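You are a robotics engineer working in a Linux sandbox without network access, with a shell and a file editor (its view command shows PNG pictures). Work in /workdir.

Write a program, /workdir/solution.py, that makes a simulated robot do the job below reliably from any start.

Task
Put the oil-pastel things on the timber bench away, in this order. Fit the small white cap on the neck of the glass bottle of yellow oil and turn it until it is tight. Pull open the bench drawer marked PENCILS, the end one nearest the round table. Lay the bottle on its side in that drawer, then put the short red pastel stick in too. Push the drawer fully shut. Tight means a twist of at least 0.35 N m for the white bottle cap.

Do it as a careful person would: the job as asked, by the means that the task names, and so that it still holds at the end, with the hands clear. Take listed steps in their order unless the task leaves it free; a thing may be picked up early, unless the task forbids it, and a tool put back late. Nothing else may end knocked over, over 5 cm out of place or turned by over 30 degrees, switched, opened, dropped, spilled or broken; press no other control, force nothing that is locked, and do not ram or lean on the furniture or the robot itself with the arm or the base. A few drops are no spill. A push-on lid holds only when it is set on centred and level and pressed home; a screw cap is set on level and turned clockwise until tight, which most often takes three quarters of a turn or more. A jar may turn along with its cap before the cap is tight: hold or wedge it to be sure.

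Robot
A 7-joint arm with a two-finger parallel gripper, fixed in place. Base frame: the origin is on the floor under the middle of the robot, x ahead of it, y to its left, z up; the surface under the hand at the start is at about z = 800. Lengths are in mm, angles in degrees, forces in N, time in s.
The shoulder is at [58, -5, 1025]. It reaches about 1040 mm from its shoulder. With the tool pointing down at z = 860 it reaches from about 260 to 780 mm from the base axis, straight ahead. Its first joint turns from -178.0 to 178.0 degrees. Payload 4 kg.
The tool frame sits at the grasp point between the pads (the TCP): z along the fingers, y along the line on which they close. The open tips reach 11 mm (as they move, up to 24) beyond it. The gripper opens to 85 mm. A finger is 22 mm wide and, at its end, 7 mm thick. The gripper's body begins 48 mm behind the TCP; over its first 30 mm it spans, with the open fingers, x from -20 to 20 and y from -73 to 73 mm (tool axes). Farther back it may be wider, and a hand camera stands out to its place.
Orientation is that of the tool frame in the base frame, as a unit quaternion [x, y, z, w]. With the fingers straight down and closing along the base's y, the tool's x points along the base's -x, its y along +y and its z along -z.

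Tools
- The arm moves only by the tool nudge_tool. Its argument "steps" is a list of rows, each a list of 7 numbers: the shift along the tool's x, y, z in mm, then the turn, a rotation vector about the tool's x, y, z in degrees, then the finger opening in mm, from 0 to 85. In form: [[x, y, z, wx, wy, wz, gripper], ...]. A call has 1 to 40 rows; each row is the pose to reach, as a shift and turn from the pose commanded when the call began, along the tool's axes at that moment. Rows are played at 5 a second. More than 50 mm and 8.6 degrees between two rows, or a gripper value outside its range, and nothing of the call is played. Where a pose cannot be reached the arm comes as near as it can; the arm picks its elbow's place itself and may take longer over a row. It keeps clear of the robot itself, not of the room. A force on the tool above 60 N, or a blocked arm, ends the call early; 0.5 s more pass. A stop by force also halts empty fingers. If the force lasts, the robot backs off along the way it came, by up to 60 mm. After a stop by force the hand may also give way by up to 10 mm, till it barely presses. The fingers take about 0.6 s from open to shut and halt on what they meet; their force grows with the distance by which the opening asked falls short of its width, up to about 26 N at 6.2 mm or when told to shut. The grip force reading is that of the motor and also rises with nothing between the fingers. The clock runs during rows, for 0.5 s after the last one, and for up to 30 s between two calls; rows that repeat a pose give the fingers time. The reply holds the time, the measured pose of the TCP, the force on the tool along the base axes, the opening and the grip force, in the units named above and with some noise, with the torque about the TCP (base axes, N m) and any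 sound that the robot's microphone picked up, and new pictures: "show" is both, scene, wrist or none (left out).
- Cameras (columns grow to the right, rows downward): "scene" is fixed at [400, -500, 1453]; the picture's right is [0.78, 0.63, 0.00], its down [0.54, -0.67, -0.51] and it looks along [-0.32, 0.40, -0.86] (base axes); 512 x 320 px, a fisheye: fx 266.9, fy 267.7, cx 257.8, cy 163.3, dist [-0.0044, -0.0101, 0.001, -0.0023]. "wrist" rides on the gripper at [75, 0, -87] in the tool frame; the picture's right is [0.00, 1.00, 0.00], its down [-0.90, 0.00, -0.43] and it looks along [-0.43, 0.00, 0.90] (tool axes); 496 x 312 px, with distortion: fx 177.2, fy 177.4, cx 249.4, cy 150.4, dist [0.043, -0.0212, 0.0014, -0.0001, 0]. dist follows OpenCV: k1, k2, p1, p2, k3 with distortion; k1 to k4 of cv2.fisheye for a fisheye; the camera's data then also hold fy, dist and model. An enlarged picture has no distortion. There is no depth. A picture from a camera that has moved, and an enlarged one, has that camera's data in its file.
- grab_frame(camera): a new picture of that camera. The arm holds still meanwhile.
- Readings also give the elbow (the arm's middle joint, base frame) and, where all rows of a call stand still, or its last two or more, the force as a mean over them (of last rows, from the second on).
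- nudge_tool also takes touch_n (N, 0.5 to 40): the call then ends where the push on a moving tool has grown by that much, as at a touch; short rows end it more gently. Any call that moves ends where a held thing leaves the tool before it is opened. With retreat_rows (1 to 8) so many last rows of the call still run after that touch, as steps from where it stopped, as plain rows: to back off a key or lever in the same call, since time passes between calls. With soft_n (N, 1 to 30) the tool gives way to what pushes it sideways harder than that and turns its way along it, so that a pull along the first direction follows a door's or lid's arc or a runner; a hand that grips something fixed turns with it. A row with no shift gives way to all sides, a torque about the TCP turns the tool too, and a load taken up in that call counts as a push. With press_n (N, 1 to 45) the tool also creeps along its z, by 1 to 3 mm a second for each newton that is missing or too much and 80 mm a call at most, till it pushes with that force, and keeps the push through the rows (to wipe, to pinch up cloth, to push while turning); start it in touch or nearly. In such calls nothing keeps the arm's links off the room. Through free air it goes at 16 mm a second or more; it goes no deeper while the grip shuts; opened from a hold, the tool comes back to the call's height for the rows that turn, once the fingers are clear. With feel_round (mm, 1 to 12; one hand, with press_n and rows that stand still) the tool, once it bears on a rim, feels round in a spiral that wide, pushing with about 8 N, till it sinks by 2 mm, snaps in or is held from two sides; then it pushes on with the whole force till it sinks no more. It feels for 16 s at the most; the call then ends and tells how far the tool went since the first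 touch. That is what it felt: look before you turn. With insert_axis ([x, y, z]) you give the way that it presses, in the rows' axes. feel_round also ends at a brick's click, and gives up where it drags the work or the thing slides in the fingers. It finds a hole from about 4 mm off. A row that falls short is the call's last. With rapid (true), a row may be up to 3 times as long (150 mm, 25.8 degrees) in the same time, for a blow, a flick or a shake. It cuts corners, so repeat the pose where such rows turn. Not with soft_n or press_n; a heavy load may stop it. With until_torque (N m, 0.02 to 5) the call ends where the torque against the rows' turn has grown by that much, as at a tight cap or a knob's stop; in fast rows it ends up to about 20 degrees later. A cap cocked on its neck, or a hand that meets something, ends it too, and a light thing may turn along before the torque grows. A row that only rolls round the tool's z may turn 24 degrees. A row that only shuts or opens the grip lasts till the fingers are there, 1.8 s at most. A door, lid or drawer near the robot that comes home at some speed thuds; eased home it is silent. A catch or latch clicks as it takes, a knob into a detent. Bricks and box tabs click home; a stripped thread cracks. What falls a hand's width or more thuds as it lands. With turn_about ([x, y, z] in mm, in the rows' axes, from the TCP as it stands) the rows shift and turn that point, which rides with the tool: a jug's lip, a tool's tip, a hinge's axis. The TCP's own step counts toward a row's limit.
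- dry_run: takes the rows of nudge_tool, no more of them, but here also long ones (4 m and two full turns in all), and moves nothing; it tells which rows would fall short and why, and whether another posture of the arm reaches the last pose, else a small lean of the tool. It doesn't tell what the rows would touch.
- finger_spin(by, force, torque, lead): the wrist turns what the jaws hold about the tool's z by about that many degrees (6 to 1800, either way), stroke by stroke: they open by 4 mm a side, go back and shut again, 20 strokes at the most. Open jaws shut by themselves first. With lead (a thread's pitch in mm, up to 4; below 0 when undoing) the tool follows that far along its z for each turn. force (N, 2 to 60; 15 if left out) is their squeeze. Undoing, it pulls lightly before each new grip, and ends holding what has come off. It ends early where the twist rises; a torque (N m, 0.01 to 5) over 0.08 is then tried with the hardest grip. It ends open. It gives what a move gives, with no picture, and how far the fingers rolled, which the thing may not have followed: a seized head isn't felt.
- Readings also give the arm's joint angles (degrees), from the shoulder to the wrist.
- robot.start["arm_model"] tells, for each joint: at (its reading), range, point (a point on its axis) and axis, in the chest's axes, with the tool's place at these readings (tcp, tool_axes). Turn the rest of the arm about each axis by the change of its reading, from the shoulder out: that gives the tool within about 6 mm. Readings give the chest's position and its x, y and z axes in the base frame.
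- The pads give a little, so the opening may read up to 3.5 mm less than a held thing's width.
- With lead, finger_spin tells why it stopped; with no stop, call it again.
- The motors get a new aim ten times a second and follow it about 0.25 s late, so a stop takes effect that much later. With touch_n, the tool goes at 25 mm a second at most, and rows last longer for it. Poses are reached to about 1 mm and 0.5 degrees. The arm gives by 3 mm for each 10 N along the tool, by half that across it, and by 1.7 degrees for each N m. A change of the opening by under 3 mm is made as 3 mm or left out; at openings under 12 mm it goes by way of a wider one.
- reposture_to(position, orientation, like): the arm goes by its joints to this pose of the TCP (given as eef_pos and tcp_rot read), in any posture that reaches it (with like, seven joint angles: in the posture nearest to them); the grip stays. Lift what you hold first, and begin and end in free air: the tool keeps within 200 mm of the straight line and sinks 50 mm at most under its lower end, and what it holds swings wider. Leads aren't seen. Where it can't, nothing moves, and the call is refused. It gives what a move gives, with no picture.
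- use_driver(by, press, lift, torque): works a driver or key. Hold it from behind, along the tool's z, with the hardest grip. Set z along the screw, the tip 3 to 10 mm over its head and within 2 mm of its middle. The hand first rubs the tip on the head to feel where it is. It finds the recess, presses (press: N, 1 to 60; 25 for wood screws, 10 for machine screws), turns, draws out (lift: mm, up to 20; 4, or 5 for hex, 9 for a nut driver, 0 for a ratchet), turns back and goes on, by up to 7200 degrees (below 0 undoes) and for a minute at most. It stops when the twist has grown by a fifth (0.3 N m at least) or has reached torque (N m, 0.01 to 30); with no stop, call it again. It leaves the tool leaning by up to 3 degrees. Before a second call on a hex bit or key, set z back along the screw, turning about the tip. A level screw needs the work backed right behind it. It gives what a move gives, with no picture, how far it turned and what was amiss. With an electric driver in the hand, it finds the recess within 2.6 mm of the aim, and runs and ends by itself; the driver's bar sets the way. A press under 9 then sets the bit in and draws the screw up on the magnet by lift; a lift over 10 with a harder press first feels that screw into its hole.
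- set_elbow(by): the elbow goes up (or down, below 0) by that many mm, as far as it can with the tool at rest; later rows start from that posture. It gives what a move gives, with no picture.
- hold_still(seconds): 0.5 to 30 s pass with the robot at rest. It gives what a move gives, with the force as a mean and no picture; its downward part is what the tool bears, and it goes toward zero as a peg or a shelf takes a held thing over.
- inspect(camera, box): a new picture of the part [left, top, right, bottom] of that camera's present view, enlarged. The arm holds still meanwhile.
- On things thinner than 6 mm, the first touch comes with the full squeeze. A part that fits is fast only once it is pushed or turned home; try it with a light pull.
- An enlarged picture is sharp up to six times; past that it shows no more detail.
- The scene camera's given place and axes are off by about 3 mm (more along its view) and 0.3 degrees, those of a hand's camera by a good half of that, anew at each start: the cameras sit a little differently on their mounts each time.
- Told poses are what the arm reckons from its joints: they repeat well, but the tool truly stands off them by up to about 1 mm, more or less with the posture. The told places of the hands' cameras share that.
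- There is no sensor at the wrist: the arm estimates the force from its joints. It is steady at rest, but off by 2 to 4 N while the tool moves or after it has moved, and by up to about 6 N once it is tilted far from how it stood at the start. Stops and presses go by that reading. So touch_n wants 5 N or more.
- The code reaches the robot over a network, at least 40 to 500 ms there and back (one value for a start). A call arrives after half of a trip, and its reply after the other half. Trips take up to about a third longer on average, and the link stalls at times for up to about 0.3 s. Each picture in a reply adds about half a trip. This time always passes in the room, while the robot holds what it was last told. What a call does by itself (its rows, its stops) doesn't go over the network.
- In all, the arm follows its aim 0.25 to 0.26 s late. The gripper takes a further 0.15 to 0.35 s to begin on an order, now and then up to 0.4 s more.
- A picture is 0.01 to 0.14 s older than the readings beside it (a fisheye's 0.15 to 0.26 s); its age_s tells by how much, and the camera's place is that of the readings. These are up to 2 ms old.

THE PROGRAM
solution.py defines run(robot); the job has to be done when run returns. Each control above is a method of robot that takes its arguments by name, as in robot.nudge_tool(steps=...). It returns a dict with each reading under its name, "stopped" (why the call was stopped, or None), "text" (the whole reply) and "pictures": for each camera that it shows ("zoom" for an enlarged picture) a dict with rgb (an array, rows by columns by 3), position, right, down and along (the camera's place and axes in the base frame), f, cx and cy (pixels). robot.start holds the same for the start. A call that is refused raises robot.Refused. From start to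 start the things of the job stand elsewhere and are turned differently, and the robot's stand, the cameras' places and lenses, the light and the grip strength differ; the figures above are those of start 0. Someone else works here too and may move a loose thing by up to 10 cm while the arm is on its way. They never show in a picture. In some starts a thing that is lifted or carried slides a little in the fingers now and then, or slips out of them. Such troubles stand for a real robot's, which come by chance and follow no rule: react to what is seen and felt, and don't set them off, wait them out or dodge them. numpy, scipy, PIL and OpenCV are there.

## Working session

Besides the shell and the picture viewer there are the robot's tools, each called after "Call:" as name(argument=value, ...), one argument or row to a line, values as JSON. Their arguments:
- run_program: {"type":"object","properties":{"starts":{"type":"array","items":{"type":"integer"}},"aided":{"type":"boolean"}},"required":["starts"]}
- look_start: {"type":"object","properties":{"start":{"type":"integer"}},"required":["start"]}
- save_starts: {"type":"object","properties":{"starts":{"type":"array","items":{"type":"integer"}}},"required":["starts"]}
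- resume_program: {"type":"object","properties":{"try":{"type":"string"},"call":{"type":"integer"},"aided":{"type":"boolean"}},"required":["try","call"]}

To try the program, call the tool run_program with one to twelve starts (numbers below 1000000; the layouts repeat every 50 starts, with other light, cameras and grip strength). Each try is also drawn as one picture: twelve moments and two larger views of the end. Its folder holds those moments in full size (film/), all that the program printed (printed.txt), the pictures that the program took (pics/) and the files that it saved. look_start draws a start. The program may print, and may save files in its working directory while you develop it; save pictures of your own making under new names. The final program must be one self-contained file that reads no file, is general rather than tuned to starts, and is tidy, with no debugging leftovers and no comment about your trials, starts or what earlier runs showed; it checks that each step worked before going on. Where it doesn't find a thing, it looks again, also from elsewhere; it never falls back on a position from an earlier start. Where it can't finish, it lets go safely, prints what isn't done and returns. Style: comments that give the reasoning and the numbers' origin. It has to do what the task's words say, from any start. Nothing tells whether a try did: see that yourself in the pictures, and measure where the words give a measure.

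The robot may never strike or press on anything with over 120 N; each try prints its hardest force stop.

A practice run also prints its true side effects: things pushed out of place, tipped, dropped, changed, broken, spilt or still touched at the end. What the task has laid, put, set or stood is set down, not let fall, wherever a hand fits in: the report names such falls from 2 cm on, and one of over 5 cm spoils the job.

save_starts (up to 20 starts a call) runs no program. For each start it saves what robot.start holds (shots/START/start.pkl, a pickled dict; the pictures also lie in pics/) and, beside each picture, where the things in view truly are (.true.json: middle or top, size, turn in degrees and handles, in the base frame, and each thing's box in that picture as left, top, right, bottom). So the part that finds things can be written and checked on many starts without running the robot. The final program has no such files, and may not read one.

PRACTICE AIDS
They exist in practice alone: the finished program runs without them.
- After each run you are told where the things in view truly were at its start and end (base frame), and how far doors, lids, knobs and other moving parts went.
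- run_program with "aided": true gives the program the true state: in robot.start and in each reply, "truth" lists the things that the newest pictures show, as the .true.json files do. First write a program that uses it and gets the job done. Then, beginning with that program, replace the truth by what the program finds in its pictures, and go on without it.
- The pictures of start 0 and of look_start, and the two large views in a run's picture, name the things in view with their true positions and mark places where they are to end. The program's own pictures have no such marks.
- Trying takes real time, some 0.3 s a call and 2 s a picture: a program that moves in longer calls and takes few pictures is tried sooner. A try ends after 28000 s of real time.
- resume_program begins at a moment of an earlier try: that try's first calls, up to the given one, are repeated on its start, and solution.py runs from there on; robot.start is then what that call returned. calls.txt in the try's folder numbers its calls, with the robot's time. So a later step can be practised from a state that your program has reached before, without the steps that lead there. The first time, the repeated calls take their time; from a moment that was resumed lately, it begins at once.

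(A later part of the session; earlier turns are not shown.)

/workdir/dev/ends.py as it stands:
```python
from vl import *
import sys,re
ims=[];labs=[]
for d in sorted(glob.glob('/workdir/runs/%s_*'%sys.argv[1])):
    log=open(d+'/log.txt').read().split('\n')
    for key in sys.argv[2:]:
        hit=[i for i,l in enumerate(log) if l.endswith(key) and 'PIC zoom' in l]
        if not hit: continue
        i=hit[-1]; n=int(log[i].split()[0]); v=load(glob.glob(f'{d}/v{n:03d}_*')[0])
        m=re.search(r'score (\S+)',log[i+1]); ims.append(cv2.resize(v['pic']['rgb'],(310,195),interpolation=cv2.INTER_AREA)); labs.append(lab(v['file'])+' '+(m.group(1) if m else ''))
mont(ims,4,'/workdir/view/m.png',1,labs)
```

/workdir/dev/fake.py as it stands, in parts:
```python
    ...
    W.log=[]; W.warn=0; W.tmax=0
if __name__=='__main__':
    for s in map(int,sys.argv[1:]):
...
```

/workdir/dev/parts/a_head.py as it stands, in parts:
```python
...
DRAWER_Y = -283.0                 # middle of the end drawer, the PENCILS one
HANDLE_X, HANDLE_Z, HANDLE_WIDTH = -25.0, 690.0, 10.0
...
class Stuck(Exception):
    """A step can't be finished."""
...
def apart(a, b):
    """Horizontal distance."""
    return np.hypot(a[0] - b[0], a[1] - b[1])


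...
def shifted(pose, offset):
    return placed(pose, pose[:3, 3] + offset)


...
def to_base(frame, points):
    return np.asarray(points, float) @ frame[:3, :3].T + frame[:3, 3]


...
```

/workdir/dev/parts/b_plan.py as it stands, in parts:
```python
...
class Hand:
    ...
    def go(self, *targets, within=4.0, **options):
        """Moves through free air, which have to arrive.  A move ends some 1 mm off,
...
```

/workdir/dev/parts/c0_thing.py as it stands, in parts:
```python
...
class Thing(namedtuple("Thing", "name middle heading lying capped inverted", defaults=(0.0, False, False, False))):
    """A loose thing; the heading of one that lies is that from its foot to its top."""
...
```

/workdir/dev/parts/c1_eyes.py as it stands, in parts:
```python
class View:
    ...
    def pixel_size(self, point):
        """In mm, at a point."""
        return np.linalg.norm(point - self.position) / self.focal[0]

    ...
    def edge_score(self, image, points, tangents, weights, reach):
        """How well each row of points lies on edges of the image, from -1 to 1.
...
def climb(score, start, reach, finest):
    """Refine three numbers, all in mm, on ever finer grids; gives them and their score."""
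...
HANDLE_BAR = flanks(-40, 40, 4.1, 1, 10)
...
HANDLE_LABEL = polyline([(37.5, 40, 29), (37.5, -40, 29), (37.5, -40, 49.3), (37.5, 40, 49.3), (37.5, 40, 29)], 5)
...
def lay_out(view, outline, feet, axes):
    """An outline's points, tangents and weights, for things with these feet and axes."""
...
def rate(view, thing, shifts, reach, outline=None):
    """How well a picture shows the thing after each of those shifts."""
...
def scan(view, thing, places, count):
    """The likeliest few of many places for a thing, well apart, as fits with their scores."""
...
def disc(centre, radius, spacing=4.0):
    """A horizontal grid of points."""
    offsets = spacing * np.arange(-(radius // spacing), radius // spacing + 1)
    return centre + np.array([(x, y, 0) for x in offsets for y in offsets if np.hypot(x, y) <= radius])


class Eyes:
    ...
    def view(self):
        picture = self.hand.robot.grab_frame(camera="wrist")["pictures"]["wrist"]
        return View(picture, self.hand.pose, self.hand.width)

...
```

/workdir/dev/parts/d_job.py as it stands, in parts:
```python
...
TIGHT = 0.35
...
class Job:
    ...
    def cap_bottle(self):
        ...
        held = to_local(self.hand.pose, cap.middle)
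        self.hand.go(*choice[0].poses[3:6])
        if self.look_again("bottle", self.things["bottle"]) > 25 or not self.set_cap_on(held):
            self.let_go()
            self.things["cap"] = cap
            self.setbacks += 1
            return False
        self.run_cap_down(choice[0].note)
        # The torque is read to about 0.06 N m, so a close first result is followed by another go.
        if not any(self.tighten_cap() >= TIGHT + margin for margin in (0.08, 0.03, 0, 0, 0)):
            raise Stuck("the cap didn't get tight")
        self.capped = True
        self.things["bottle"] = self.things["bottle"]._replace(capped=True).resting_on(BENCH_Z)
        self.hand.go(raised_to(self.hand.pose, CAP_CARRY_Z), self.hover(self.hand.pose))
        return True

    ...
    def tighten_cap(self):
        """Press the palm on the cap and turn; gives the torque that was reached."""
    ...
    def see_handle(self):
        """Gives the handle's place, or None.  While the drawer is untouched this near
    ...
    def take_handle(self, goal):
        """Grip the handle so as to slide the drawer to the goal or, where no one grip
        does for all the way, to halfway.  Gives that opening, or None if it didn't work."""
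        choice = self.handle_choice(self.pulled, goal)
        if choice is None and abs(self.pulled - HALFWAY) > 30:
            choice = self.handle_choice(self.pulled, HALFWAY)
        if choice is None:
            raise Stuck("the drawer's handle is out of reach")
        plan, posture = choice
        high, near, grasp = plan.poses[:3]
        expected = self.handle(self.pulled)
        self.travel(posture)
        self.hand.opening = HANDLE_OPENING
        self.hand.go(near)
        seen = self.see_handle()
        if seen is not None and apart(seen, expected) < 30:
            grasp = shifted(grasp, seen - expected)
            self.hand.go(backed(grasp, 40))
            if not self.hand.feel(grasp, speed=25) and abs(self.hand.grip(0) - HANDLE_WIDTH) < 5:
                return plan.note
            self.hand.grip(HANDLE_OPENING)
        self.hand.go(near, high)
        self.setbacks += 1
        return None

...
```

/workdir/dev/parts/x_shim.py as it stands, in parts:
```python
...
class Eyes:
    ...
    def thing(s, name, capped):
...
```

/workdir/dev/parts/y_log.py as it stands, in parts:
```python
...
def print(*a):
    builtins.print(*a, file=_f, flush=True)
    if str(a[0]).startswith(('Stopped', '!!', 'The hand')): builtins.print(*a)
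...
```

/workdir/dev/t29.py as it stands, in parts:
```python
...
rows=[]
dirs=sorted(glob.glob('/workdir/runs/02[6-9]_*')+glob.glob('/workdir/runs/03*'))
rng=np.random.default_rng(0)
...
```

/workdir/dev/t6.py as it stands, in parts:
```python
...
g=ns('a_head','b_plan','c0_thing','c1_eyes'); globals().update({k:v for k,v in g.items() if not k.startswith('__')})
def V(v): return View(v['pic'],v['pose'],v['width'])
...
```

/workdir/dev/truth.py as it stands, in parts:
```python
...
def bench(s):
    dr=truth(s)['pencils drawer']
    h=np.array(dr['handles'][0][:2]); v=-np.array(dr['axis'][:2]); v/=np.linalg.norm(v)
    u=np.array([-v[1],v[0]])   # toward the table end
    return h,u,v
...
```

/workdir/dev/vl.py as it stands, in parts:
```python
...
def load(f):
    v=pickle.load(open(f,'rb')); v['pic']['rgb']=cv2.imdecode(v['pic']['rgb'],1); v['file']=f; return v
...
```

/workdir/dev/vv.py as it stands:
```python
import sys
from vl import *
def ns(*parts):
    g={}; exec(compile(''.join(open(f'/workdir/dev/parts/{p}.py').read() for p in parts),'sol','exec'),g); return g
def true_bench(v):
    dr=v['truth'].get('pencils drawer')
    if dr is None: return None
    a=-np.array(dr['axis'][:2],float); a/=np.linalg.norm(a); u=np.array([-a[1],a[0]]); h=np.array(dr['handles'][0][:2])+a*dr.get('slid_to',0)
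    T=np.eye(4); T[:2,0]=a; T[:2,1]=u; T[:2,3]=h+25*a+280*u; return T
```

View /workdir/view/m.png

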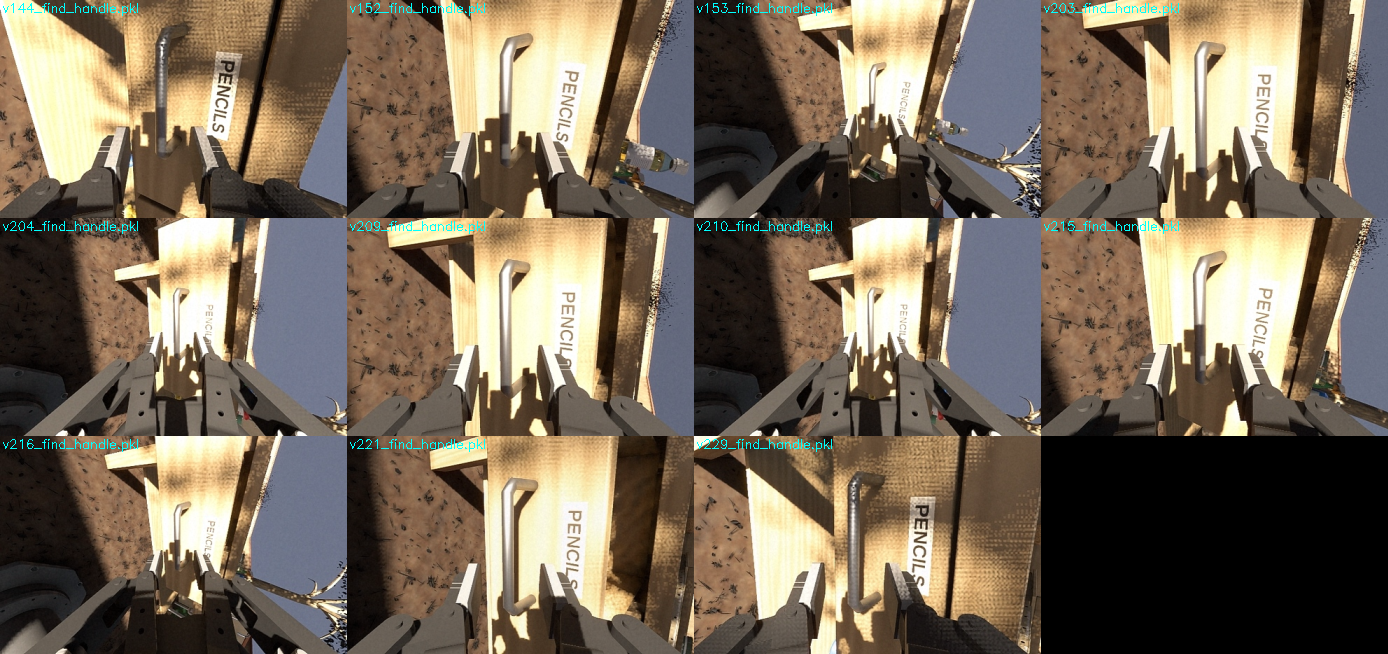

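```bash
cd /workdir/dev; cat > t30.py <<'E'
from t6 import *
import re,sys,pickle
DRAW=lambda b,p: to_base(b,(HANDLE_X-p,DRAWER_Y,HANDLE_Z))
data=[]
for d in sorted(glob.glob('/workdir/runs/02[6-9]_*')+glob.glob('/workdir/runs/03*')):
    for f in sorted(glob.glob(d+'/v*_find_handle.pkl')):
        v=load(f); data.append((d.split('/')[-1][:3]+':'+lab(f),V(v),v['bench'],DRAW(v['bench'],v['pulled'])))
def parts(view,bench,expected,shifts,reach):
    axes=bench[:3,:3].T; middles=expected+shifts@axes
    points,tangents=(rows@axes for rows in HANDLE_LABEL)
    B=lay_out(view,HANDLE_BAR,middles,axes[1]); L=(middles[:,None]+points,tangents,np.ones(len(points)))
    return [view.edge_score(view.plain,*B,reach),view.edge_score(-view.bright,*B,reach),view.edge_score(view.white,*L,reach),view.edge_score(view.plain,*L,reach),view.edge_score(view.bright,*L,reach)]
if __name__=='__main__':
    rows=[]
    sh=np.array(list(itertools.product(range(-10,11,2),range(-10,11,2),(-3,0,3))),float)
    for name,w,b,e in data:
        def score(s,r):
            p=parts(w,b,e,s,r); return (np.maximum(p[0],p[1])+p[2])/2-0.001*s[:,2]**2
        best,q=climb(score,sh[np.argmax(score(sh,3.0))],2.0,max(1.0,w.pixel_size(e)))
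        p=[round(float(x[0]),2) for x in parts(w,b,e,best[None],1.0)]
        rows.append((name,p,best.round(1).tolist(),round(w.pixel_size(e),2)))
    print(len(rows)); print(np.percentile([r[1] for r in rows],[0,5,50,95],axis=0))
    for r in sorted(rows,key=lambda r:r[1][0]+r[1][2])[:25]: print(r)
E
python t30.py
```

```text
316
[[-0.34   -0.68    0.04    0.02    0.    ]
 [ 0.2175 -0.37    0.4675  0.27    0.06  ]
 [ 0.55   -0.04    0.65    0.4     0.51  ]
 [ 0.59    0.4925  0.82    0.51    0.66  ]]
('035:167:204', [-0.25, 0.5, 0.04, 0.02, 0.0], [-5.0, -6.5, 3.0], np.float64(1.09))
('035:167:210', [-0.22, 0.55, 0.1, 0.04, 0.01], [-4.0, -8.0, 2.5], np.float64(1.08))
('035:167:153', [-0.15, 0.55, 0.1, 0.04, 0.0], [-4.5, -8.0, 2.5], np.float64(1.09))
('035:167:216', [-0.13, 0.61, 0.13, 0.06, 0.01], [-3.0, -3.5, 2.0], np.float64(1.09))
('030:162:179', [-0.34, 0.53, 0.37, 0.2, 0.01], [-15.0, -2.0, -1.0], np.float64(0.56))
('030:162:117', [-0.28, 0.48, 0.35, 0.18, 0.12], [-15.0, 0.0, -1.0], np.float64(0.56))
('030:162:171', [-0.3, 0.51, 0.37, 0.19, 0.1], [-13.0, 0.0, -1.0], np.float64(0.56))
('030:160:095', [-0.3, 0.5, 0.44, 0.26, 0.13], [-17.5, -16.5, 1.0], np.float64(0.56))
('030:162:110', [-0.26, 0.49, 0.42, 0.24, 0.05], [-16.0, 0.0, -1.0], np.float64(0.56))
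('035:167:209', [-0.06, 0.56, 0.33, 0.17, 0.01], [-4.5, -5.5, 3.0], np.float64(0.57))
('035:167:215', [0.04, 0.61, 0.25, 0.12, 0.01], [-2.0, -4.5, 1.5], np.float64(0.57))
('035:167:203', [-0.0, 0.55, 0.37, 0.2, 0.03], [-4.0, -4.5, 2.5], np.float64(0.57))
('030:157:113', [0.26, -0.16, 0.23, 0.09, 0.22], [-11.0, 5.5, 0.0], np.float64(0.58))
('030:157:178', [-0.12, 0.34, 0.65, 0.37, 0.42], [8.5, -3.5, -2.5], np.float64(0.57))
('035:167:152', [0.15, 0.58, 0.47, 0.26, 0.05], [-3.5, -4.0, 2.0], np.float64(0.57))
('031:8:116', [0.01, 0.5, 0.74, 0.43, 0.46], [-5.0, 1.0, 1.5], np.float64(0.56))
('030:160:150', [0.38, -0.15, 0.45, 0.28, 0.18], [-3.0, 1.5, 0.5], np.float64(0.56))
('035:167:221', [0.47, -0.51, 0.38, 0.21, 0.04], [1.5, -5.0, 1.0], np.float64(0.58))
('027:134:124', [0.34, 0.08, 0.52, 0.27, 0.01], [1.5, -0.5, -1.0], np.float64(0.56))
('027:134:074', [0.34, -0.13, 0.54, 0.28, 0.01], [-4.5, -2.5, -1.5], np.float64(0.56))
('031:8:182', [0.35, 0.49, 0.54, 0.35, 0.34], [-1.5, -3.5, -0.5], np.float64(0.56))
('030:165:068', [0.42, -0.31, 0.49, 0.27, 0.3], [-4.5, 12.0, 1.0], np.float64(0.56))
('027:135:123', [0.48, -0.55, 0.46, 0.3, 0.36], [-0.5, -1.0, -0.5], np.float64(0.58))
('030:155:164', [0.45, -0.32, 0.51, 0.3, 0.05], [-1.0, -4.0, 1.0], np.float64(0.57))
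('030:155:107', [0.44, -0.44, 0.53, 0.31, 0.07], [6.5, -2.0, 0.0], np.float64(0.57))
```

```bash
cd /workdir; for s in 176 177; do grep -E "turn_step|TORQUE|torque" runs/035_start$s/log.txt | sed -E 's/nudge_tool<turn_step<tighten_cap[a-z_<]*//; s/ w 85.* j/ j/; s/mean force.*//' | cut -c1-130 | head -62; done
```

```text
55 t96 turn_step<tighten_cap<cap_bottle p [714.3, -33.5, 915.8] F [-0.3, -1.1, 0.4] M [0.35, -0.01, -0.05] j [3, 55, 17, 44, -14, 
56 t98 turn_step<tighten_cap<cap_bottle p [714.0, -33.3, 916.0] F [-1.1, -1.3, 0.4] M [0.22, -0.15, -0.15] j [3, 55, 18, 44, -14, 
57 t99 turn_step<tighten_cap<cap_bottle p [714.2, -33.2, 915.3] F [0.3, -0.4, 0.6] M [0.21, 0.01, -0.03] j [3, 55, 18, 44, -15, 83
58 t101 turn_step<tighten_cap<cap_bottle p [714.1, -33.5, 915.7] F [1.3, -0.7, -1.0] M [0.14, 0.03, 0.22] j [4, 55, 19, 44, -16, 8
61 t105 turn_step<tighten_cap<cap_bottle p [714.5, -32.3, 898.5] F [-2.7, 0.1, 15.4] M [0.04, 0.11, -0.16] j [4, 55, 19, 48, -16, 
62 t107 turn_step<tighten_cap<cap_bottle p [714.9, -32.3, 898.3] F [-4.4, 0.1, 24.0] M [0.11, 0.13, -0.16] j [4, 55, 19, 48, -16, 
63 t108 turn_step<tighten_cap<cap_bottle p [714.9, -32.2, 898.2] F [-1.3, -0.7, 31.7] M [0.17, 0.36, -0.17] j [4, 54, 19, 48, -16,
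64 t110 turn_step<tighten_cap<cap_bottle p [715.3, -32.1, 898.0] F [-3.1, 0.2, 39.3] M [0.13, 0.41, -0.17] j [4, 54, 19, 49, -16, 
65 t112 turn_step<tighten_cap<cap_bottle p [715.3, -32.1, 898.0] F [-1.7, -0.4, 43.6] M [0.21, 0.52, -0.15] j [4, 54, 19, 49, -16,
66 t113 turn_step<tighten_cap<cap_bottle p [715.4, -32.0, 897.9] F [-1.1, -1.4, 45.6] M [0.36, 0.44, 0.2] j [4, 54, 20, 49, -16, 7
67 t115 turn_step<tighten_cap<cap_bottle p [715.1, -31.9, 897.9] F [3.2, -0.7, 43.5] M [0.22, 0.81, 0.29] j [5, 54, 20, 49, -17, 7
68 t116 turn_step<tighten_cap<cap_bottle p [715.4, -31.9, 897.9] F [-2.1, -1.5, 44.7] M [0.17, 0.52, 0.26] j [5, 54, 21, 49, -18, 
69 t118 turn_step<tighten_cap<cap_bottle p [715.2, -31.7, 897.8] F [-1.8, -0.2, 44.0] M [0.06, 0.35, 0.37] j [5, 54, 22, 49, -18, 
70 t120 turn_step<tighten_cap<cap_bottle p [714.8, -32.0, 897.8] F [0.5, -2.0, 42.8] M [0.38, 0.65, 0.27] j [5, 54, 23, 49, -19, 7
71 t121 turn_step<tighten_cap<cap_bottle p [714.8, -32.6, 897.8] F [-1.2, -1.5, 44.7] M [0.27, 0.39, 0.56] j [6, 54, 24, 50, -20, 
72 t123 turn_step<tighten_cap<cap_bottle p [714.6, -32.9, 897.8] F [-1.5, -1.5, 45.1] M [0.43, 0.55, 0.41] j [6, 54, 24, 50, -20, 
73 t125 turn_step<tighten_cap<cap_bottle p [714.0, -33.5, 897.7] F [-0.9, -1.4, 44.1] M [0.29, 0.48, 0.27] j [6, 54, 25, 50, -21, 
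74 t126 turn_step<tighten_cap<cap_bottle p [713.3, -33.5, 897.7] F [-1.1, -1.9, 44.6] M [0.25, 0.31, 0.31] j [6, 54, 26, 50, -22, 
75 t130 turn_step<tighten_cap<cap_bottle p [713.3, -33.0, 899.0] F [-1.0, -1.2, 2.1] M [0.18, 0.05, -0.02] j [6, 56, 26, 46, -22, 
  TORQUE 0.37
78 t136 turn_step<tighten_cap<cap_bottle p [713.6, -32.4, 916.4] F [-0.6, -0.9, 0.5] M [0.13, 0.06, 0.1] j [2, 55, 15, 44, -12, 83
79 t138 turn_step<tighten_cap<cap_bottle p [713.7, -32.5, 916.5] F [0.7, -0.2, 0.6] M [0.21, 0.15, 0.04] j [2, 55, 16, 44, -13, 83
80 t139 turn_step<tighten_cap<cap_bottle p [713.8, -32.9, 915.8] F [0.0, 0.2, 1.0] M [0.26, 0.1, -0.05] j [2, 55, 16, 44, -14, 82,
81 t141 turn_step<tighten_cap<cap_bottle p [713.9, -32.8, 915.8] F [-0.3, -1.2, 0.4] M [0.21, 0.08, 0.0] j [2, 55, 17, 44, -14, 82
84 t145 turn_step<tighten_cap<cap_bottle p [714.5, -32.4, 898.6] F [-3.7, -1.3, 16.1] M [0.39, 0.11, 0.05] j [3, 55, 17, 47, -14, 
85 t147 turn_step<tighten_cap<cap_bottle p [714.3, -32.2, 898.2] F [-1.5, -1.0, 23.8] M [0.47, 0.23, 0.02] j [3, 54, 17, 48, -14, 
86 t149 turn_step<tighten_cap<cap_bottle p [714.8, -32.2, 898.1] F [-4.6, -0.8, 31.4] M [0.48, 0.22, 0.04] j [3, 54, 17, 48, -14, 
87 t150 turn_step<tighten_cap<cap_bottle p [714.9, -32.4, 897.9] F [-3.3, -0.6, 39.4] M [0.49, 0.42, 0.03] j [3, 54, 17, 49, -14, 
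88 t152 turn_step<tighten_cap<cap_bottle p [714.9, -32.4, 897.8] F [-1.8, -1.0, 44.0] M [0.51, 0.54, 0.04] j [3, 54, 17, 49, -14, 
89 t154 turn_step<tighten_cap<cap_bottle p [714.9, -33.0, 898.0] F [-2.5, -0.9, 44.5] M [0.52, 0.52, 0.48] j [3, 54, 17, 49, -15, 
90 t155 turn_step<tighten_cap<cap_bottle p [714.0, -33.9, 897.9] F [1.6, -1.7, 44.4] M [0.41, 0.51, 0.38] j [3, 54, 18, 49, -15, 7
91 t157 turn_step<tighten_cap<cap_bottle p [713.9, -34.2, 897.9] F [-1.4, -2.0, 43.6] M [0.63, 0.54, 0.4] j [4, 54, 19, 49, -16, 7
92 t158 turn_step<tighten_cap<cap_bottle p [713.4, -34.6, 897.9] F [-1.9, -1.2, 44.9] M [0.41, 0.51, 0.47] j [4, 54, 20, 49, -17, 
93 t160 turn_step<tighten_cap<cap_bottle p [712.9, -35.0, 897.7] F [-2.8, -1.5, 43.7] M [0.53, 0.34, 0.44] j [4, 54, 20, 49, -18, 
94 t162 turn_step<tighten_cap<cap_bottle p [712.3, -36.0, 897.7] F [1.0, -1.4, 44.2] M [0.41, 0.64, 0.25] j [4, 54, 21, 50, -18, 7
95 t163 turn_step<tighten_cap<cap_bottle p [712.0, -36.1, 897.7] F [-1.4, -1.4, 44.4] M [0.51, 0.53, 0.04] j [4, 54, 22, 50, -19, 
96 t165 turn_step<tighten_cap<cap_bottle p [711.7, -36.1, 897.7] F [-2.3, -0.8, 44.9] M [0.36, 0.46, 0.26] j [5, 54, 23, 50, -20, 
97 t166 turn_step<tighten_cap<cap_bottle p [710.9, -36.2, 897.9] F [-1.0, -0.8, 44.8] M [0.34, 0.31, 0.21] j [5, 54, 24, 51, -20, 
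98 t170 turn_step<tighten_cap<cap_bottle p [713.4, -32.1, 900.6] F [-1.2, -1.2, 0.7] M [0.18, -0.19, -0.29] j [5, 56, 24, 46, -20,
!! torque 0.22
101 t176 turn_step<tighten_cap<cap_bottle p [713.5, -32.4, 915.8] F [-0.3, -1.0, 0.3] M [0.23, 0.07, 0.07] j [1, 55, 13, 44, -10, 
102 t178 turn_step<tighten_cap<cap_bottle p [713.0, -32.5, 916.0] F [-0.4, -1.0, -0.2] M [0.34, 0.01, -0.19] j [2, 55, 14, 44, -11
103 t179 turn_step<tighten_cap<cap_bottle p [713.0, -32.9, 915.9] F [0.0, -0.7, -0.8] M [0.21, 0.1, -0.07] j [2, 55, 14, 44, -12, 
104 t181 turn_step<tighten_cap<cap_bottle p [713.1, -32.6, 916.1] F [-0.5, -1.0, -0.8] M [0.25, -0.09, -0.02] j [2, 55, 15, 44, -1
107 t186 turn_step<tighten_cap<cap_bottle p [714.6, -33.3, 898.2] F [-4.1, -1.8, 16.0] M [0.43, -0.41, -0.02] j [2, 55, 15, 47, -1
108 t187 turn_step<tighten_cap<cap_bottle p [714.4, -33.4, 898.0] F [-3.0, -1.5, 23.5] M [0.29, -0.24, -0.02] j [2, 54, 15, 48, -1
109 t189 turn_step<tighten_cap<cap_bottle p [714.8, -33.5, 897.8] F [-2.1, -1.2, 31.2] M [0.25, -0.08, -0.02] j [2, 54, 15, 49, -1
110 t190 turn_step<tighten_cap<cap_bottle p [715.3, -34.0, 897.8] F [-2.9, -0.7, 38.5] M [0.36, -0.13, -0.1] j [3, 54, 15, 49, -12
111 t192 turn_step<tighten_cap<cap_bottle p [715.4, -33.9, 897.8] F [-2.2, -0.3, 43.5] M [0.26, 0.07, -0.2] j [3, 54, 15, 50, -12,
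112 t194 turn_step<tighten_cap<cap_bottle p [716.0, -33.6, 897.7] F [-3.2, -0.9, 45.1] M [0.05, -0.12, 0.38] j [3, 54, 16, 49, -13
113 t195 turn_step<tighten_cap<cap_bottle p [715.3, -34.3, 897.5] F [2.5, -1.6, 45.1] M [0.31, 0.06, 0.37] j [3, 54, 16, 49, -13, 
114 t197 turn_step<tighten_cap<cap_bottle p [715.3, -34.7, 897.5] F [0.3, -2.6, 42.6] M [0.34, 0.22, 0.35] j [3, 54, 17, 49, -14, 
115 t198 turn_step<tighten_cap<cap_bottle p [715.7, -35.2, 897.6] F [-1.5, -2.4, 44.5] M [0.4, 0.13, 0.27] j [4, 54, 18, 49, -15, 
116 t200 turn_step<tighten_cap<cap_bottle p [715.7, -36.0, 897.7] F [2.4, -1.2, 43.8] M [0.21, 0.46, 0.21] j [4, 54, 19, 49, -15, 
117 t202 turn_step<tighten_cap<cap_bottle p [716.0, -36.4, 897.7] F [1.1, -0.7, 43.3] M [-0.07, 0.45, 0.28] j [4, 54, 20, 49, -16,
118 t203 turn_step<tighten_cap<cap_bottle p [716.6, -36.3, 897.6] F [-2.2, -0.6, 44.9] M [-0.21, 0.34, 0.49] j [4, 54, 20, 49, -17
119 t205 turn_step<tighten_cap<cap_bottle p [716.4, -37.1, 897.7] F [0.7, -1.8, 44.7] M [-0.13, 0.43, 0.41] j [5, 55, 21, 48, -17,
120 t207 turn_step<tighten_cap<cap_bottle p [716.4, -37.3, 897.7] F [1.0, -2.6, 44.5] M [0.0, 0.62, 0.25] j [5, 55, 22, 48, -18, 7
121 t210 turn_step<tighten_cap<cap_bottle p [712.5, -33.9, 899.8] F [0.3, -2.6, 0.6] M [0.6, -0.06, -0.03] j [4, 56, 22, 46, -18, 
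  TORQUE 0.38
59 t112 turn_step<tighten_cap<cap_bottle p [337.5, -498.0, 916.3] F [1.2, 0.6, -0.2] M [0.0, 0.24, 0.03] j [-43, 44, 36, 71, -25, 
60 t114 turn_step<tighten_cap<cap_bottle p [337.2, -497.8, 916.3] F [-0.2, -0.1, 0.4] M [0.12, 0.0, 0.07] j [-43, 44, 36, 71, -26,
61 t115 turn_step<tighten_cap<cap_bottle p [336.9, -498.2, 916.0] F [0.6, 0.4, 0.3] M [0.01, 0.18, 0.12] j [-42, 45, 37, 71, -26, 
62 t117 turn_step<tighten_cap<cap_bottle p [337.1, -498.3, 916.0] F [1.2, 1.5, -0.1] M [-0.2, 0.25, 0.08] j [-42, 45, 38, 71, -27,
65 t121 turn_step<tighten_cap<cap_bottle p [337.4, -498.5, 898.5] F [-2.7, 4.0, 15.8] M [-0.06, -0.28, 0.04] j [-42, 45, 38, 74, -
66 t123 turn_step<tighten_cap<cap_bottle p [337.4, -498.6, 898.3] F [-1.2, 3.5, 24.5] M [0.03, -0.25, 0.04] j [-42, 45, 38, 74, -2
67 t124 turn_step<tighten_cap<cap_bottle p [337.4, -498.6, 898.2] F [-0.2, 1.8, 31.4] M [0.18, -0.2, 0.04] j [-42, 45, 38, 74, -28
68 t126 turn_step<tighten_cap<cap_bottle p [337.7, -499.0, 898.1] F [-1.1, 4.5, 38.7] M [0.17, -0.2, 0.04] j [-42, 45, 38, 74, -28
69 t128 turn_step<tighten_cap<cap_bottle p [337.7, -498.8, 898.0] F [0.5, 2.2, 44.1] M [0.3, -0.12, 0.04] j [-42, 45, 38, 74, -28,
70 t129 turn_step<tighten_cap<cap_bottle p [337.6, -498.9, 898.0] F [1.0, 0.4, 44.5] M [0.4, 0.15, -0.04] j [-41, 45, 39, 74, -29,
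71 t131 turn_step<tighten_cap<cap_bottle p [337.5, -498.9, 898.0] F [2.1, -0.5, 42.9] M [0.27, 0.19, 0.0] j [-41, 45, 39, 74, -30,
72 t132 turn_step<tighten_cap<cap_bottle p [337.5, -499.1, 897.9] F [0.4, 0.3, 42.8] M [0.32, -0.02, 0.09] j [-40, 46, 40, 75, -30
73 t134 turn_step<tighten_cap<cap_bottle p [337.4, -499.3, 897.9] F [1.8, -0.2, 44.2] M [0.56, 0.12, 0.17] j [-40, 46, 41, 75, -31
74 t136 turn_step<tighten_cap<cap_bottle p [337.5, -499.5, 897.8] F [0.1, 0.5, 44.3] M [0.37, 0.05, 0.22] j [-40, 46, 42, 75, -32,
75 t137 turn_step<tighten_cap<cap_bottle p [337.1, -499.4, 897.8] F [1.1, 0.6, 44.7] M [0.28, 0.15, 0.32] j [-39, 46, 43, 75, -32,
76 t139 turn_step<tighten_cap<cap_bottle p [337.2, -499.6, 897.7] F [-0.1, 1.4, 43.3] M [0.16, 0.0, 0.39] j [-39, 46, 44, 75, -33,
77 t140 turn_step<tighten_cap<cap_bottle p [336.9, -499.7, 897.8] F [0.6, 1.4, 45.1] M [0.25, 0.0, 0.39] j [-39, 47, 45, 75, -34, 
78 t142 turn_step<tighten_cap<cap_bottle p [336.6, -499.4, 897.8] F [0.9, 0.8, 43.5] M [0.29, 0.09, 0.46] j [-38, 47, 46, 75, -35,
79 t146 turn_step<tighten_cap<cap_bottle p [336.7, -497.0, 898.8] F [0.8, -0.6, -0.2] M [0.23, 0.04, -0.02] j [-38, 48, 46, 73, -3
!! torque 0.28
82 t152 turn_step<tighten_cap<cap_bottle p [337.1, -497.7, 915.8] F [1.1, 1.1, 0.0] M [0.0, 0.21, 0.03] j [-45, 44, 32, 71, -23, 7
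83 t153 turn_step<tighten_cap<cap_bottle p [337.3, -497.8, 916.0] F [1.8, 1.0, -0.2] M [-0.05, 0.24, 0.03] j [-44, 44, 33, 71, -23
84 t155 turn_step<tighten_cap<cap_bottle p [337.6, -498.3, 915.7] F [-0.1, 1.1, -1.1] M [0.02, 0.02, 0.11] j [-44, 44, 34, 71, -24
85 t156 turn_step<tighten_cap<cap_bottle p [337.1, -497.4, 915.8] F [0.9, 0.0, 0.4] M [0.1, 0.19, -0.02] j [-43, 44, 35, 72, -25, 
91 t163 turn_step<tighten_cap<cap_bottle p [338.2, -498.8, 898.1] F [-0.9, 1.8, 15.0] M [0.04, 0.12, -0.03] j [-43, 45, 34, 74, -2
92 t165 turn_step<tighten_cap<cap_bottle p [338.3, -499.2, 898.0] F [0.0, 2.7, 22.9] M [-0.01, 0.21, -0.06] j [-43, 44, 34, 74, -2
93 t166 turn_step<tighten_cap<cap_bottle p [338.5, -499.5, 897.9] F [-1.1, 2.6, 31.5] M [0.05, 0.12, -0.08] j [-43, 44, 34, 74, -2
94 t168 turn_step<tighten_cap<cap_bottle p [338.5, -499.9, 897.8] F [-0.6, 3.2, 38.7] M [0.08, 0.22, -0.07] j [-43, 44, 34, 74, -2
95 t170 turn_step<tighten_cap<cap_bottle p [338.6, -500.2, 897.6] F [-0.7, 2.5, 43.8] M [0.14, 0.21, -0.04] j [-43, 44, 35, 75, -2
96 t171 turn_step<tighten_cap<cap_bottle p [338.6, -500.6, 897.6] F [1.3, 1.3, 44.3] M [0.18, 0.25, 0.42] j [-43, 45, 35, 74, -26,
97 t173 turn_step<tighten_cap<cap_bottle p [338.7, -501.3, 897.7] F [0.3, 1.7, 44.0] M [-0.02, 0.19, 0.51] j [-42, 45, 36, 74, -27
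98 t174 turn_step<tighten_cap<cap_bottle p [337.8, -501.6, 897.7] F [2.1, -2.4, 43.7] M [0.39, 0.42, 0.45] j [-42, 45, 37, 74, -28
99 t176 turn_step<tighten_cap<cap_bottle p [337.5, -502.1, 897.7] F [1.6, -1.3, 44.4] M [0.22, 0.44, 0.44] j [-42, 46, 38, 74, -28
100 t178 turn_step<tighten_cap<cap_bottle p [337.4, -502.8, 897.7] F [-1.0, 0.7, 44.8] M [0.07, 0.28, 0.4] j [-41, 46, 39, 74, -29
101 t179 turn_step<tighten_cap<cap_bottle p [337.0, -502.9, 897.7] F [2.1, -1.0, 43.8] M [0.3, 0.61, 0.47] j [-41, 46, 40, 74, -30
102 t181 turn_step<tighten_cap<cap_bottle p [337.0, -503.2, 897.7] F [0.0, 2.1, 44.4] M [0.06, 0.56, 0.52] j [-41, 46, 41, 74, -30
103 t182 turn_step<tighten_cap<cap_bottle p [336.3, -503.6, 897.6] F [-0.4, -0.9, 43.9] M [0.39, 0.32, 0.55] j [-40, 46, 42, 73, -
104 t184 turn_step<tighten_cap<cap_bottle p [335.9, -503.9, 897.6] F [1.2, 0.3, 44.1] M [0.26, 0.38, 0.45] j [-40, 47, 43, 74, -32
105 t187 turn_step<tighten_cap<cap_bottle p [337.6, -497.4, 899.7] F [-0.1, 0.2, 0.5] M [0.1, -0.06, -0.02] j [-40, 47, 43, 73, -3
  TORQUE 0.44
```

```bash
cd /workdir/dev; python - <<'E'
def rep(p,a,b):
    s=open(p).read(); assert s.count(a)==1,(p,a); open(p,'w').write(s.replace(a,b))
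rep('parts/d_job.py','''        # The torque is read to about 0.06 N m, so a close first result is followed by another go.
        if not any(self.tighten_cap() >= TIGHT + margin for margin in (0.08, 0.03, 0, 0, 0)):
            raise Stuck("the cap didn't get tight")
''','''        # The torque is read to about 0.06 N m, so a close result is followed by another go.
        torque = 0.0
        for margin in (0.08, 0.06, 0.03, 0, 0, 0):
            torque = max(torque, self.tighten_cap())
            if torque >= TIGHT + margin:
                break
        else:
            raise Stuck("the cap didn't get tight")
''')
rep('parts/d_job.py','''        seen = self.see_handle()
        if seen is not None and apart(seen, expected) < 30:
''','''        seen = self.see_handle()
        if seen is None and self.setbacks >= 2:
            # The sun may bleach the front from all sides.  The bar is then felt for where this bench has it.
            seen = expected
        if seen is not None and apart(seen, expected) < 30:
''')
E
python ends.py 035 "close_look<find_again<lay_bottle" "close_look<find_again<look_again<put_pastel"; sed -n '/^13[0-9] /,/^15[5-9] /p' ../runs/035_start178/log.txt | cut -c1-190 | head -50
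```

```text
130 t240 go<settle<pick<lay_bottle p [60.8, -614.4, 861.7] F [-0.3, 0.6, 1.6] M [0.22, -0.16, 0.01] w 85.2 0.1 j [-27, 78, 61, 118, -35, -26, -49] 
131 t242 grip<pick<lay_bottle p [61.4, -615.4, 861.7] F [-1.8, -0.1, 1.5] M [0.15, -0.19, 0.11] w 57.2 25.9 j [-27, 78, 62, 118, -35, -26, -49] mean force: [-1.6, 0.02, 1.42]
132 t244 go<lay_bottle p [60.9, -614.6, 895.6] F [-0.4, 1.1, -1.5] M [0.23, -0.21, -0.03] w 57.6 25.5 j [-26, 73, 64, 119, -32, -24, -46] 
133 PIC view<sag<lay_bottle
!! sag 28.0 [  59.7 -617.   872.8]
134 t245 grip<let_go p [60.9, -614.6, 895.5] F [-0.2, 1.0, -1.5] M [0.23, -0.2, -0.05] w 57.6 26.0 j [-26, 73, 64, 119, -32, -24, -46] mean force: [-0.23, 1.05, -1.59]
135 t246 go<let_go p [61.5, -616.4, 896.0] F [-0.2, 0.7, -2.0] M [0.22, -0.12, -0.07] w 57.6 25.9 j [-26, 73, 64, 119, -33, -24, -46] 
136 t247 feel<set_down<let_go p [61.4, -616.1, 892.0] F [-0.5, 1.1, -1.4] M [0.23, -0.12, 0.01] w 57.6 25.7 j [-26, 74, 64, 119, -33, -25, -47] stopped in row 5: the force on the tool change
137 t249 feel<set_down<let_go p [61.9, -616.5, 891.7] F [-0.8, 1.1, 0.2] M [0.19, -0.15, 0.03] w 57.6 25.3 j [-26, 74, 64, 119, -33, -25, -46] stopped in row 5: the force on the tool changed
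138 t251 grip<set_down<let_go p [61.8, -615.5, 891.6] F [-0.5, 0.2, 2.1] M [0.29, -0.16, -0.06] w 84.4 0.0 j [-26, 74, 63, 119, -33, -25, -47] mean force: [-0.54, 0.36, 1.34]
139 t252 grip<let_go p [61.7, -615.5, 891.5] F [-0.5, 0.3, 2.1] M [0.29, -0.16, -0.06] w 84.4 0.0 j [-26, 74, 63, 119, -33, -25, -47] mean force: [-0.45, 0.36, 2.07]
140 t253 go<let_go p [80.3, -582.2, 902.0] F [0.0, 0.5, 1.3] M [0.04, -0.19, -0.06] w 84.4 0.0 j [-20, 73, 65, 124, -35, -24, -46] 
141 t255 go<let_go p [81.8, -582.5, 1020.2] F [-0.8, 0.3, 2.2] M [0.17, -0.13, -0.01] w 84.4 0.0 j [-15, 58, 78, 122, -28, -13, -36] 
!! let go 141
142 t258 reposture<travel<travel<look_from_above<need<lay_bottle p [118.3, -601.6, 1071.4] F [0.1, 0.2, 0.2] M [0.0, 0.03, -0.15] w 84.4 0.0 j [-30, 21, 59, 113, -15, 1, -28] 
143 t262 reposture<travel<travel<look_from_above<need<lay_bottle p [212.9, -465.7, 1166.6] F [-1.4, 0.1, 1.0] M [-0.07, -0.21, 0.06] w 84.4 0.0 j [-70, 2, 2, 91, 0, 56, 0] 
144 PIC view<need<lay_bottle
145 PIC zoom<close_look<find<need<lay_bottle
  LOOK bottle [  64.4 -616.2  874.2] 0  score 0.55 change 0.9 
146 PIC zoom<close_look<find<need<lay_bottle
  LOOK bottle [  29.6 -647.8  829. ] 44 lying score 0.51 change 10.4 
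147 PIC zoom<close_look<find<need<lay_bottle
  LOOK bottle [  11.4 -601.9  829. ] -2 lying score 0.33 change 13.1 
148 t274 reposture<travel<travel<pick<lay_bottle p [23.0, -638.4, 1088.3] F [-0.8, 0.0, 0.9] M [-0.08, -0.06, 0.03] w 84.4 0.0 j [-124, 20, -28, 110, 47, -13, 0] 
149 t276 reposture<travel<travel<pick<lay_bottle p [14.9, -530.1, 1020.0] F [-0.3, 0.5, 0.6] M [-0.18, -0.06, -0.21] w 84.4 0.1 j [-158, 40, -46, 125, 74, -41, -14] 
150 t277 grip<pick<lay_bottle p [14.8, -530.4, 1019.9] F [-0.3, 0.2, 0.4] M [-0.19, -0.07, -0.19] w 84.4 0.1 j [-158, 40, -46, 125, 74, -41, -14] mean force: [-0.46, 0.27, 0.5]
151 PIC zoom<close_look<find_again<look_again<pick<lay_bottle
  LOOK bottle [  62.4 -616.7  873. ] 0  score 0.64 change 2.4 
152 t279 go<pick<lay_bottle p [12.0, -530.0, 887.7] F [-0.5, -0.2, 1.3] M [-0.08, 0.08, -0.14] w 84.4 0.0 j [-151, 60, -34, 126, 66, -48, 12] 
153 PIC zoom<close_look<find_again<look_again<pick<lay_bottle
  LOOK bottle [  62.7 -617.2  872.8] 0  score 0.63 change 0.6 
154 t280 go<pick<lay_bottle p [12.3, -531.4, 888.1] F [-0.2, 0.0, 1.0] M [-0.12, 0.04, -0.21] w 84.0 0.1 j [-151, 60, -34, 126, 66, -48, 12] 
155 t282 go<pick<lay_bottle p [34.7, -568.9, 876.2] F [0.0, 1.6, 1.2] M [-0.12, 0.04, -0.18] w 84.0 0.1 j [-144, 62, -34, 122, 60, -48, 15] 
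```

View /workdir/view/m.png

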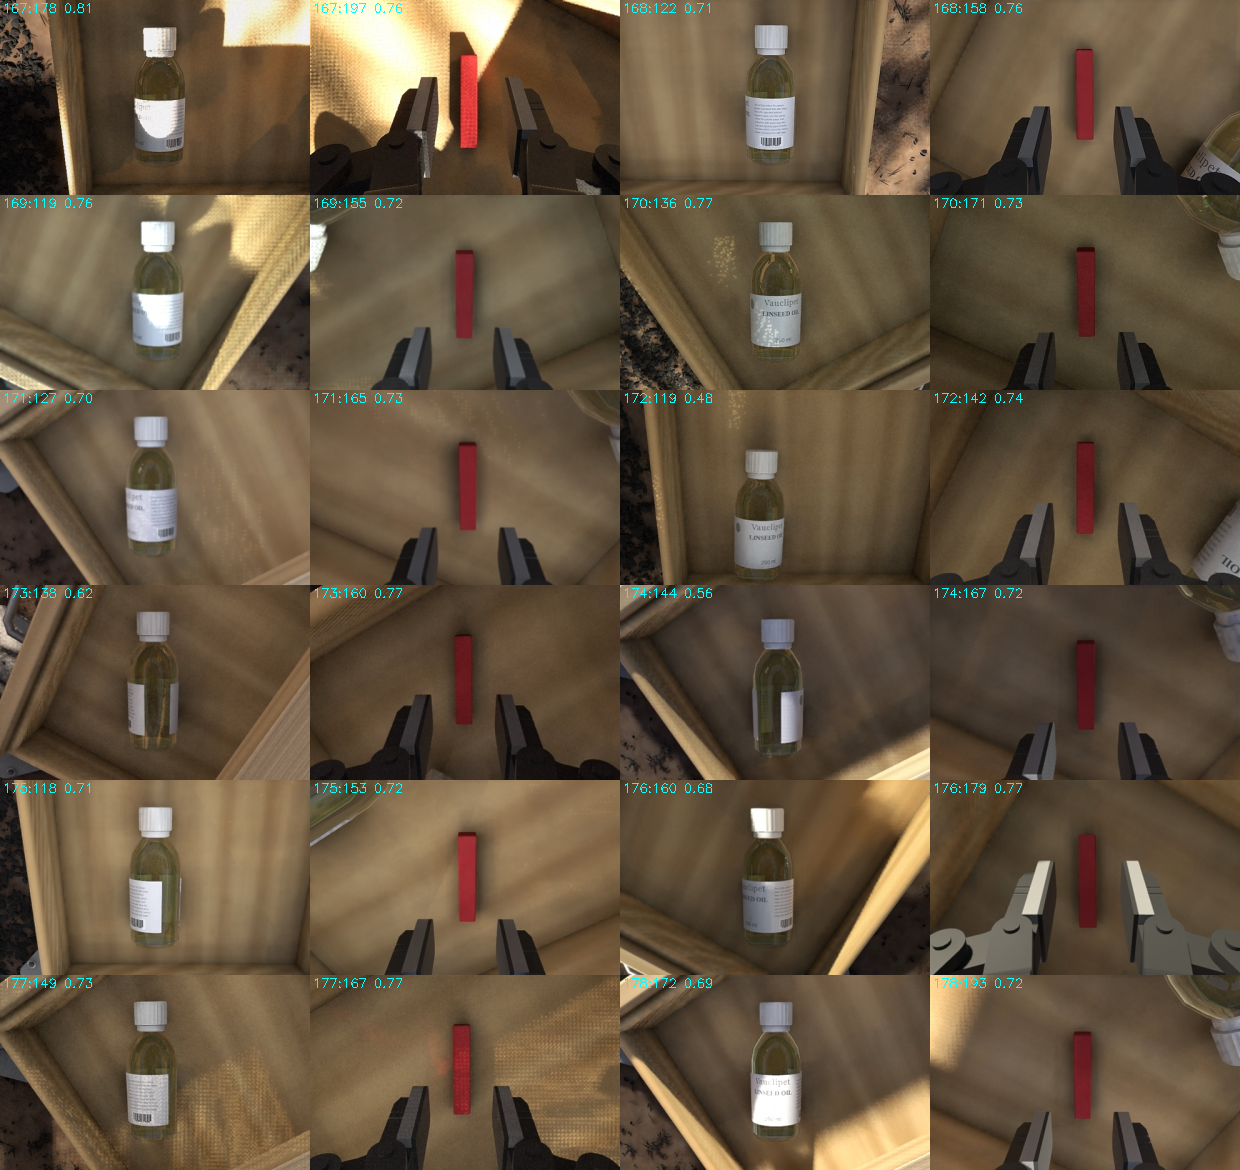

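```bash
cd /workdir/dev; cat > t31.py <<'E'
from t6 import *
import t6,re,sys,pickle
def mk(fin):
    def fit(view, thing):
        def score(shifts, reach):
            return rate(view, thing, shifts, reach) - 0.003 * (shifts[:, 2] * (not thing.lying)) ** 2
        best, quality = climb(score, np.zeros(3), 4.0, max(fin, 1.2 * view.pixel_size(thing.middle)))
        return thing.shifted(best), quality
    return fit
rows=[]
dirs=sorted(glob.glob('/workdir/runs/029_*')+glob.glob('/workdir/runs/03*'))
for d in dirs[int(sys.argv[1])::2]:
    if not glob.glob(d+'/log.txt') or '033_start19' in d: continue
    log=open(d+'/log.txt').read().split('\n'); k=0
    for i,l in enumerate(log[:-1]):
        m=re.match(r'  LOOK bottle \[(.*?)\] (\S+) (\S*) score (\S+)',log[i+1])
        if m and 'PIC zoom' in l and float(m.group(4))>0.38:
            v=load(glob.glob(f'{d}/v{int(l.split()[0]):03d}_*')[0])
            if not v['capped']: continue
            w=V(v); t=Thing('bottle',np.array(m.group(1).split(),float),float(m.group(2)),bool(m.group(3)),capped=True)
            r=dict(lab=d.split('/')[-1][:3]+':'+lab(v['file']),lying=t.lying,top=t.on_top,log=float(m.group(4)))
            if not t.lying:
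                ray=t.middle-w.position; s=t._replace(lying=True,middle=t.middle+ray*(829-t.middle[2])/ray[2])
            else: s=t
            for fin in (0.5,1.0,2.0):
                t6.g['fit']=mk(fin)
                r[fin]=round(float(max(q for x,q in scan(w,s,disc(s.middle,30 if t.lying else 45),2))),2)
            rows.append(r)
pickle.dump(rows,open(f'/tmp/rows{sys.argv[1]}.pkl','wb'))
E
export OMP_NUM_THREADS=1; time (python t31.py 0 & python t31.py 1; wait); python - <<'E'
import pickle,numpy as np
A=pickle.load(open('/tmp/rows0.pkl','rb'))+pickle.load(open('/tmp/rows1.pkl','rb'))
for n,R in (('standing',[r for r in A if not r['lying']]),('lying top',[r for r in A if r['lying'] and r['top']]),('drawer',[r for r in A if r['lying'] and not r['top']])):
    print(n,len(R))
    for k in ('log',0.5,1.0,2.0): print('  ',k,np.percentile([r[k] for r in R],[0,5,50,95,100]).round(2))
    if n=='lying top': print(R)
    if n=='standing': print(np.percentile([r['log']-r[1.0] for r in R],[0,5,50]),np.percentile([r['log']-r[2.0] for r in R],[0,5,50]))
E
```

```text
standing 190
   log [0.41 0.49 0.61 0.67 0.71]
   0.5 [0.21 0.25 0.31 0.38 0.44]
   1.0 [0.21 0.25 0.32 0.38 0.44]
   2.0 [0.27 0.32 0.41 0.49 0.53]
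[0.07 0.17 0.3 ] [-0.03  0.07  0.21]
lying top 7
   log [0.43 0.44 0.53 0.8  0.8 ]
   0.5 [0.25 0.28 0.4  0.61 0.61]
   1.0 [0.34 0.35 0.45 0.7  0.71]
   2.0 [0.43 0.44 0.53 0.79 0.79]
[{'lab': '031:4:141', 'lying': True, 'top': np.True_, 'log': 0.43, 0.5: 0.25, 1.0: 0.34, 2.0: 0.43}, {'lab': '032:17:178', 'lying': True, 'top': np.True_, 'log': 0.45, 0.5: 0.37, 1.0: 0.37, 2.0: 0.45}, {'lab': '032:17:185', 'lying': True, 'top': np.True_, 'log': 0.53, 0.5: 0.4, 1.0: 0.45, 2.0: 0.53}, {'lab': '032:17:190', 'lying': True, 'top': np.True_, 'log': 0.8, 0.5: 0.61, 1.0: 0.71, 2.0: 0.79}, {'lab': '032:17:192', 'lying': True, 'top': np.True_, 'log': 0.79, 0.5: 0.6, 1.0: 0.68, 2.0: 0.79}, {'lab': '032:17:195', 'lying': True, 'top': np.True_, 'log': 0.78, 0.5: 0.59, 1.0: 0.68, 2.0: 0.78}, {'lab': '035:178:146', 'lying': True, 'top': np.True_, 'log': 0.51, 0.5: 0.36, 1.0: 0.44, 2.0: 0.51}]
drawer 78
   log [0.4  0.41 0.6  0.77 0.82]
   0.5 [0.25 0.29 0.48 0.62 0.66]
   1.0 [0.32 0.35 0.55 0.73 0.78]
   2.0 [0.4  0.41 0.6  0.79 0.82]
real	1m16.988s
user	1m47.996s
sys	0m30.023s
```

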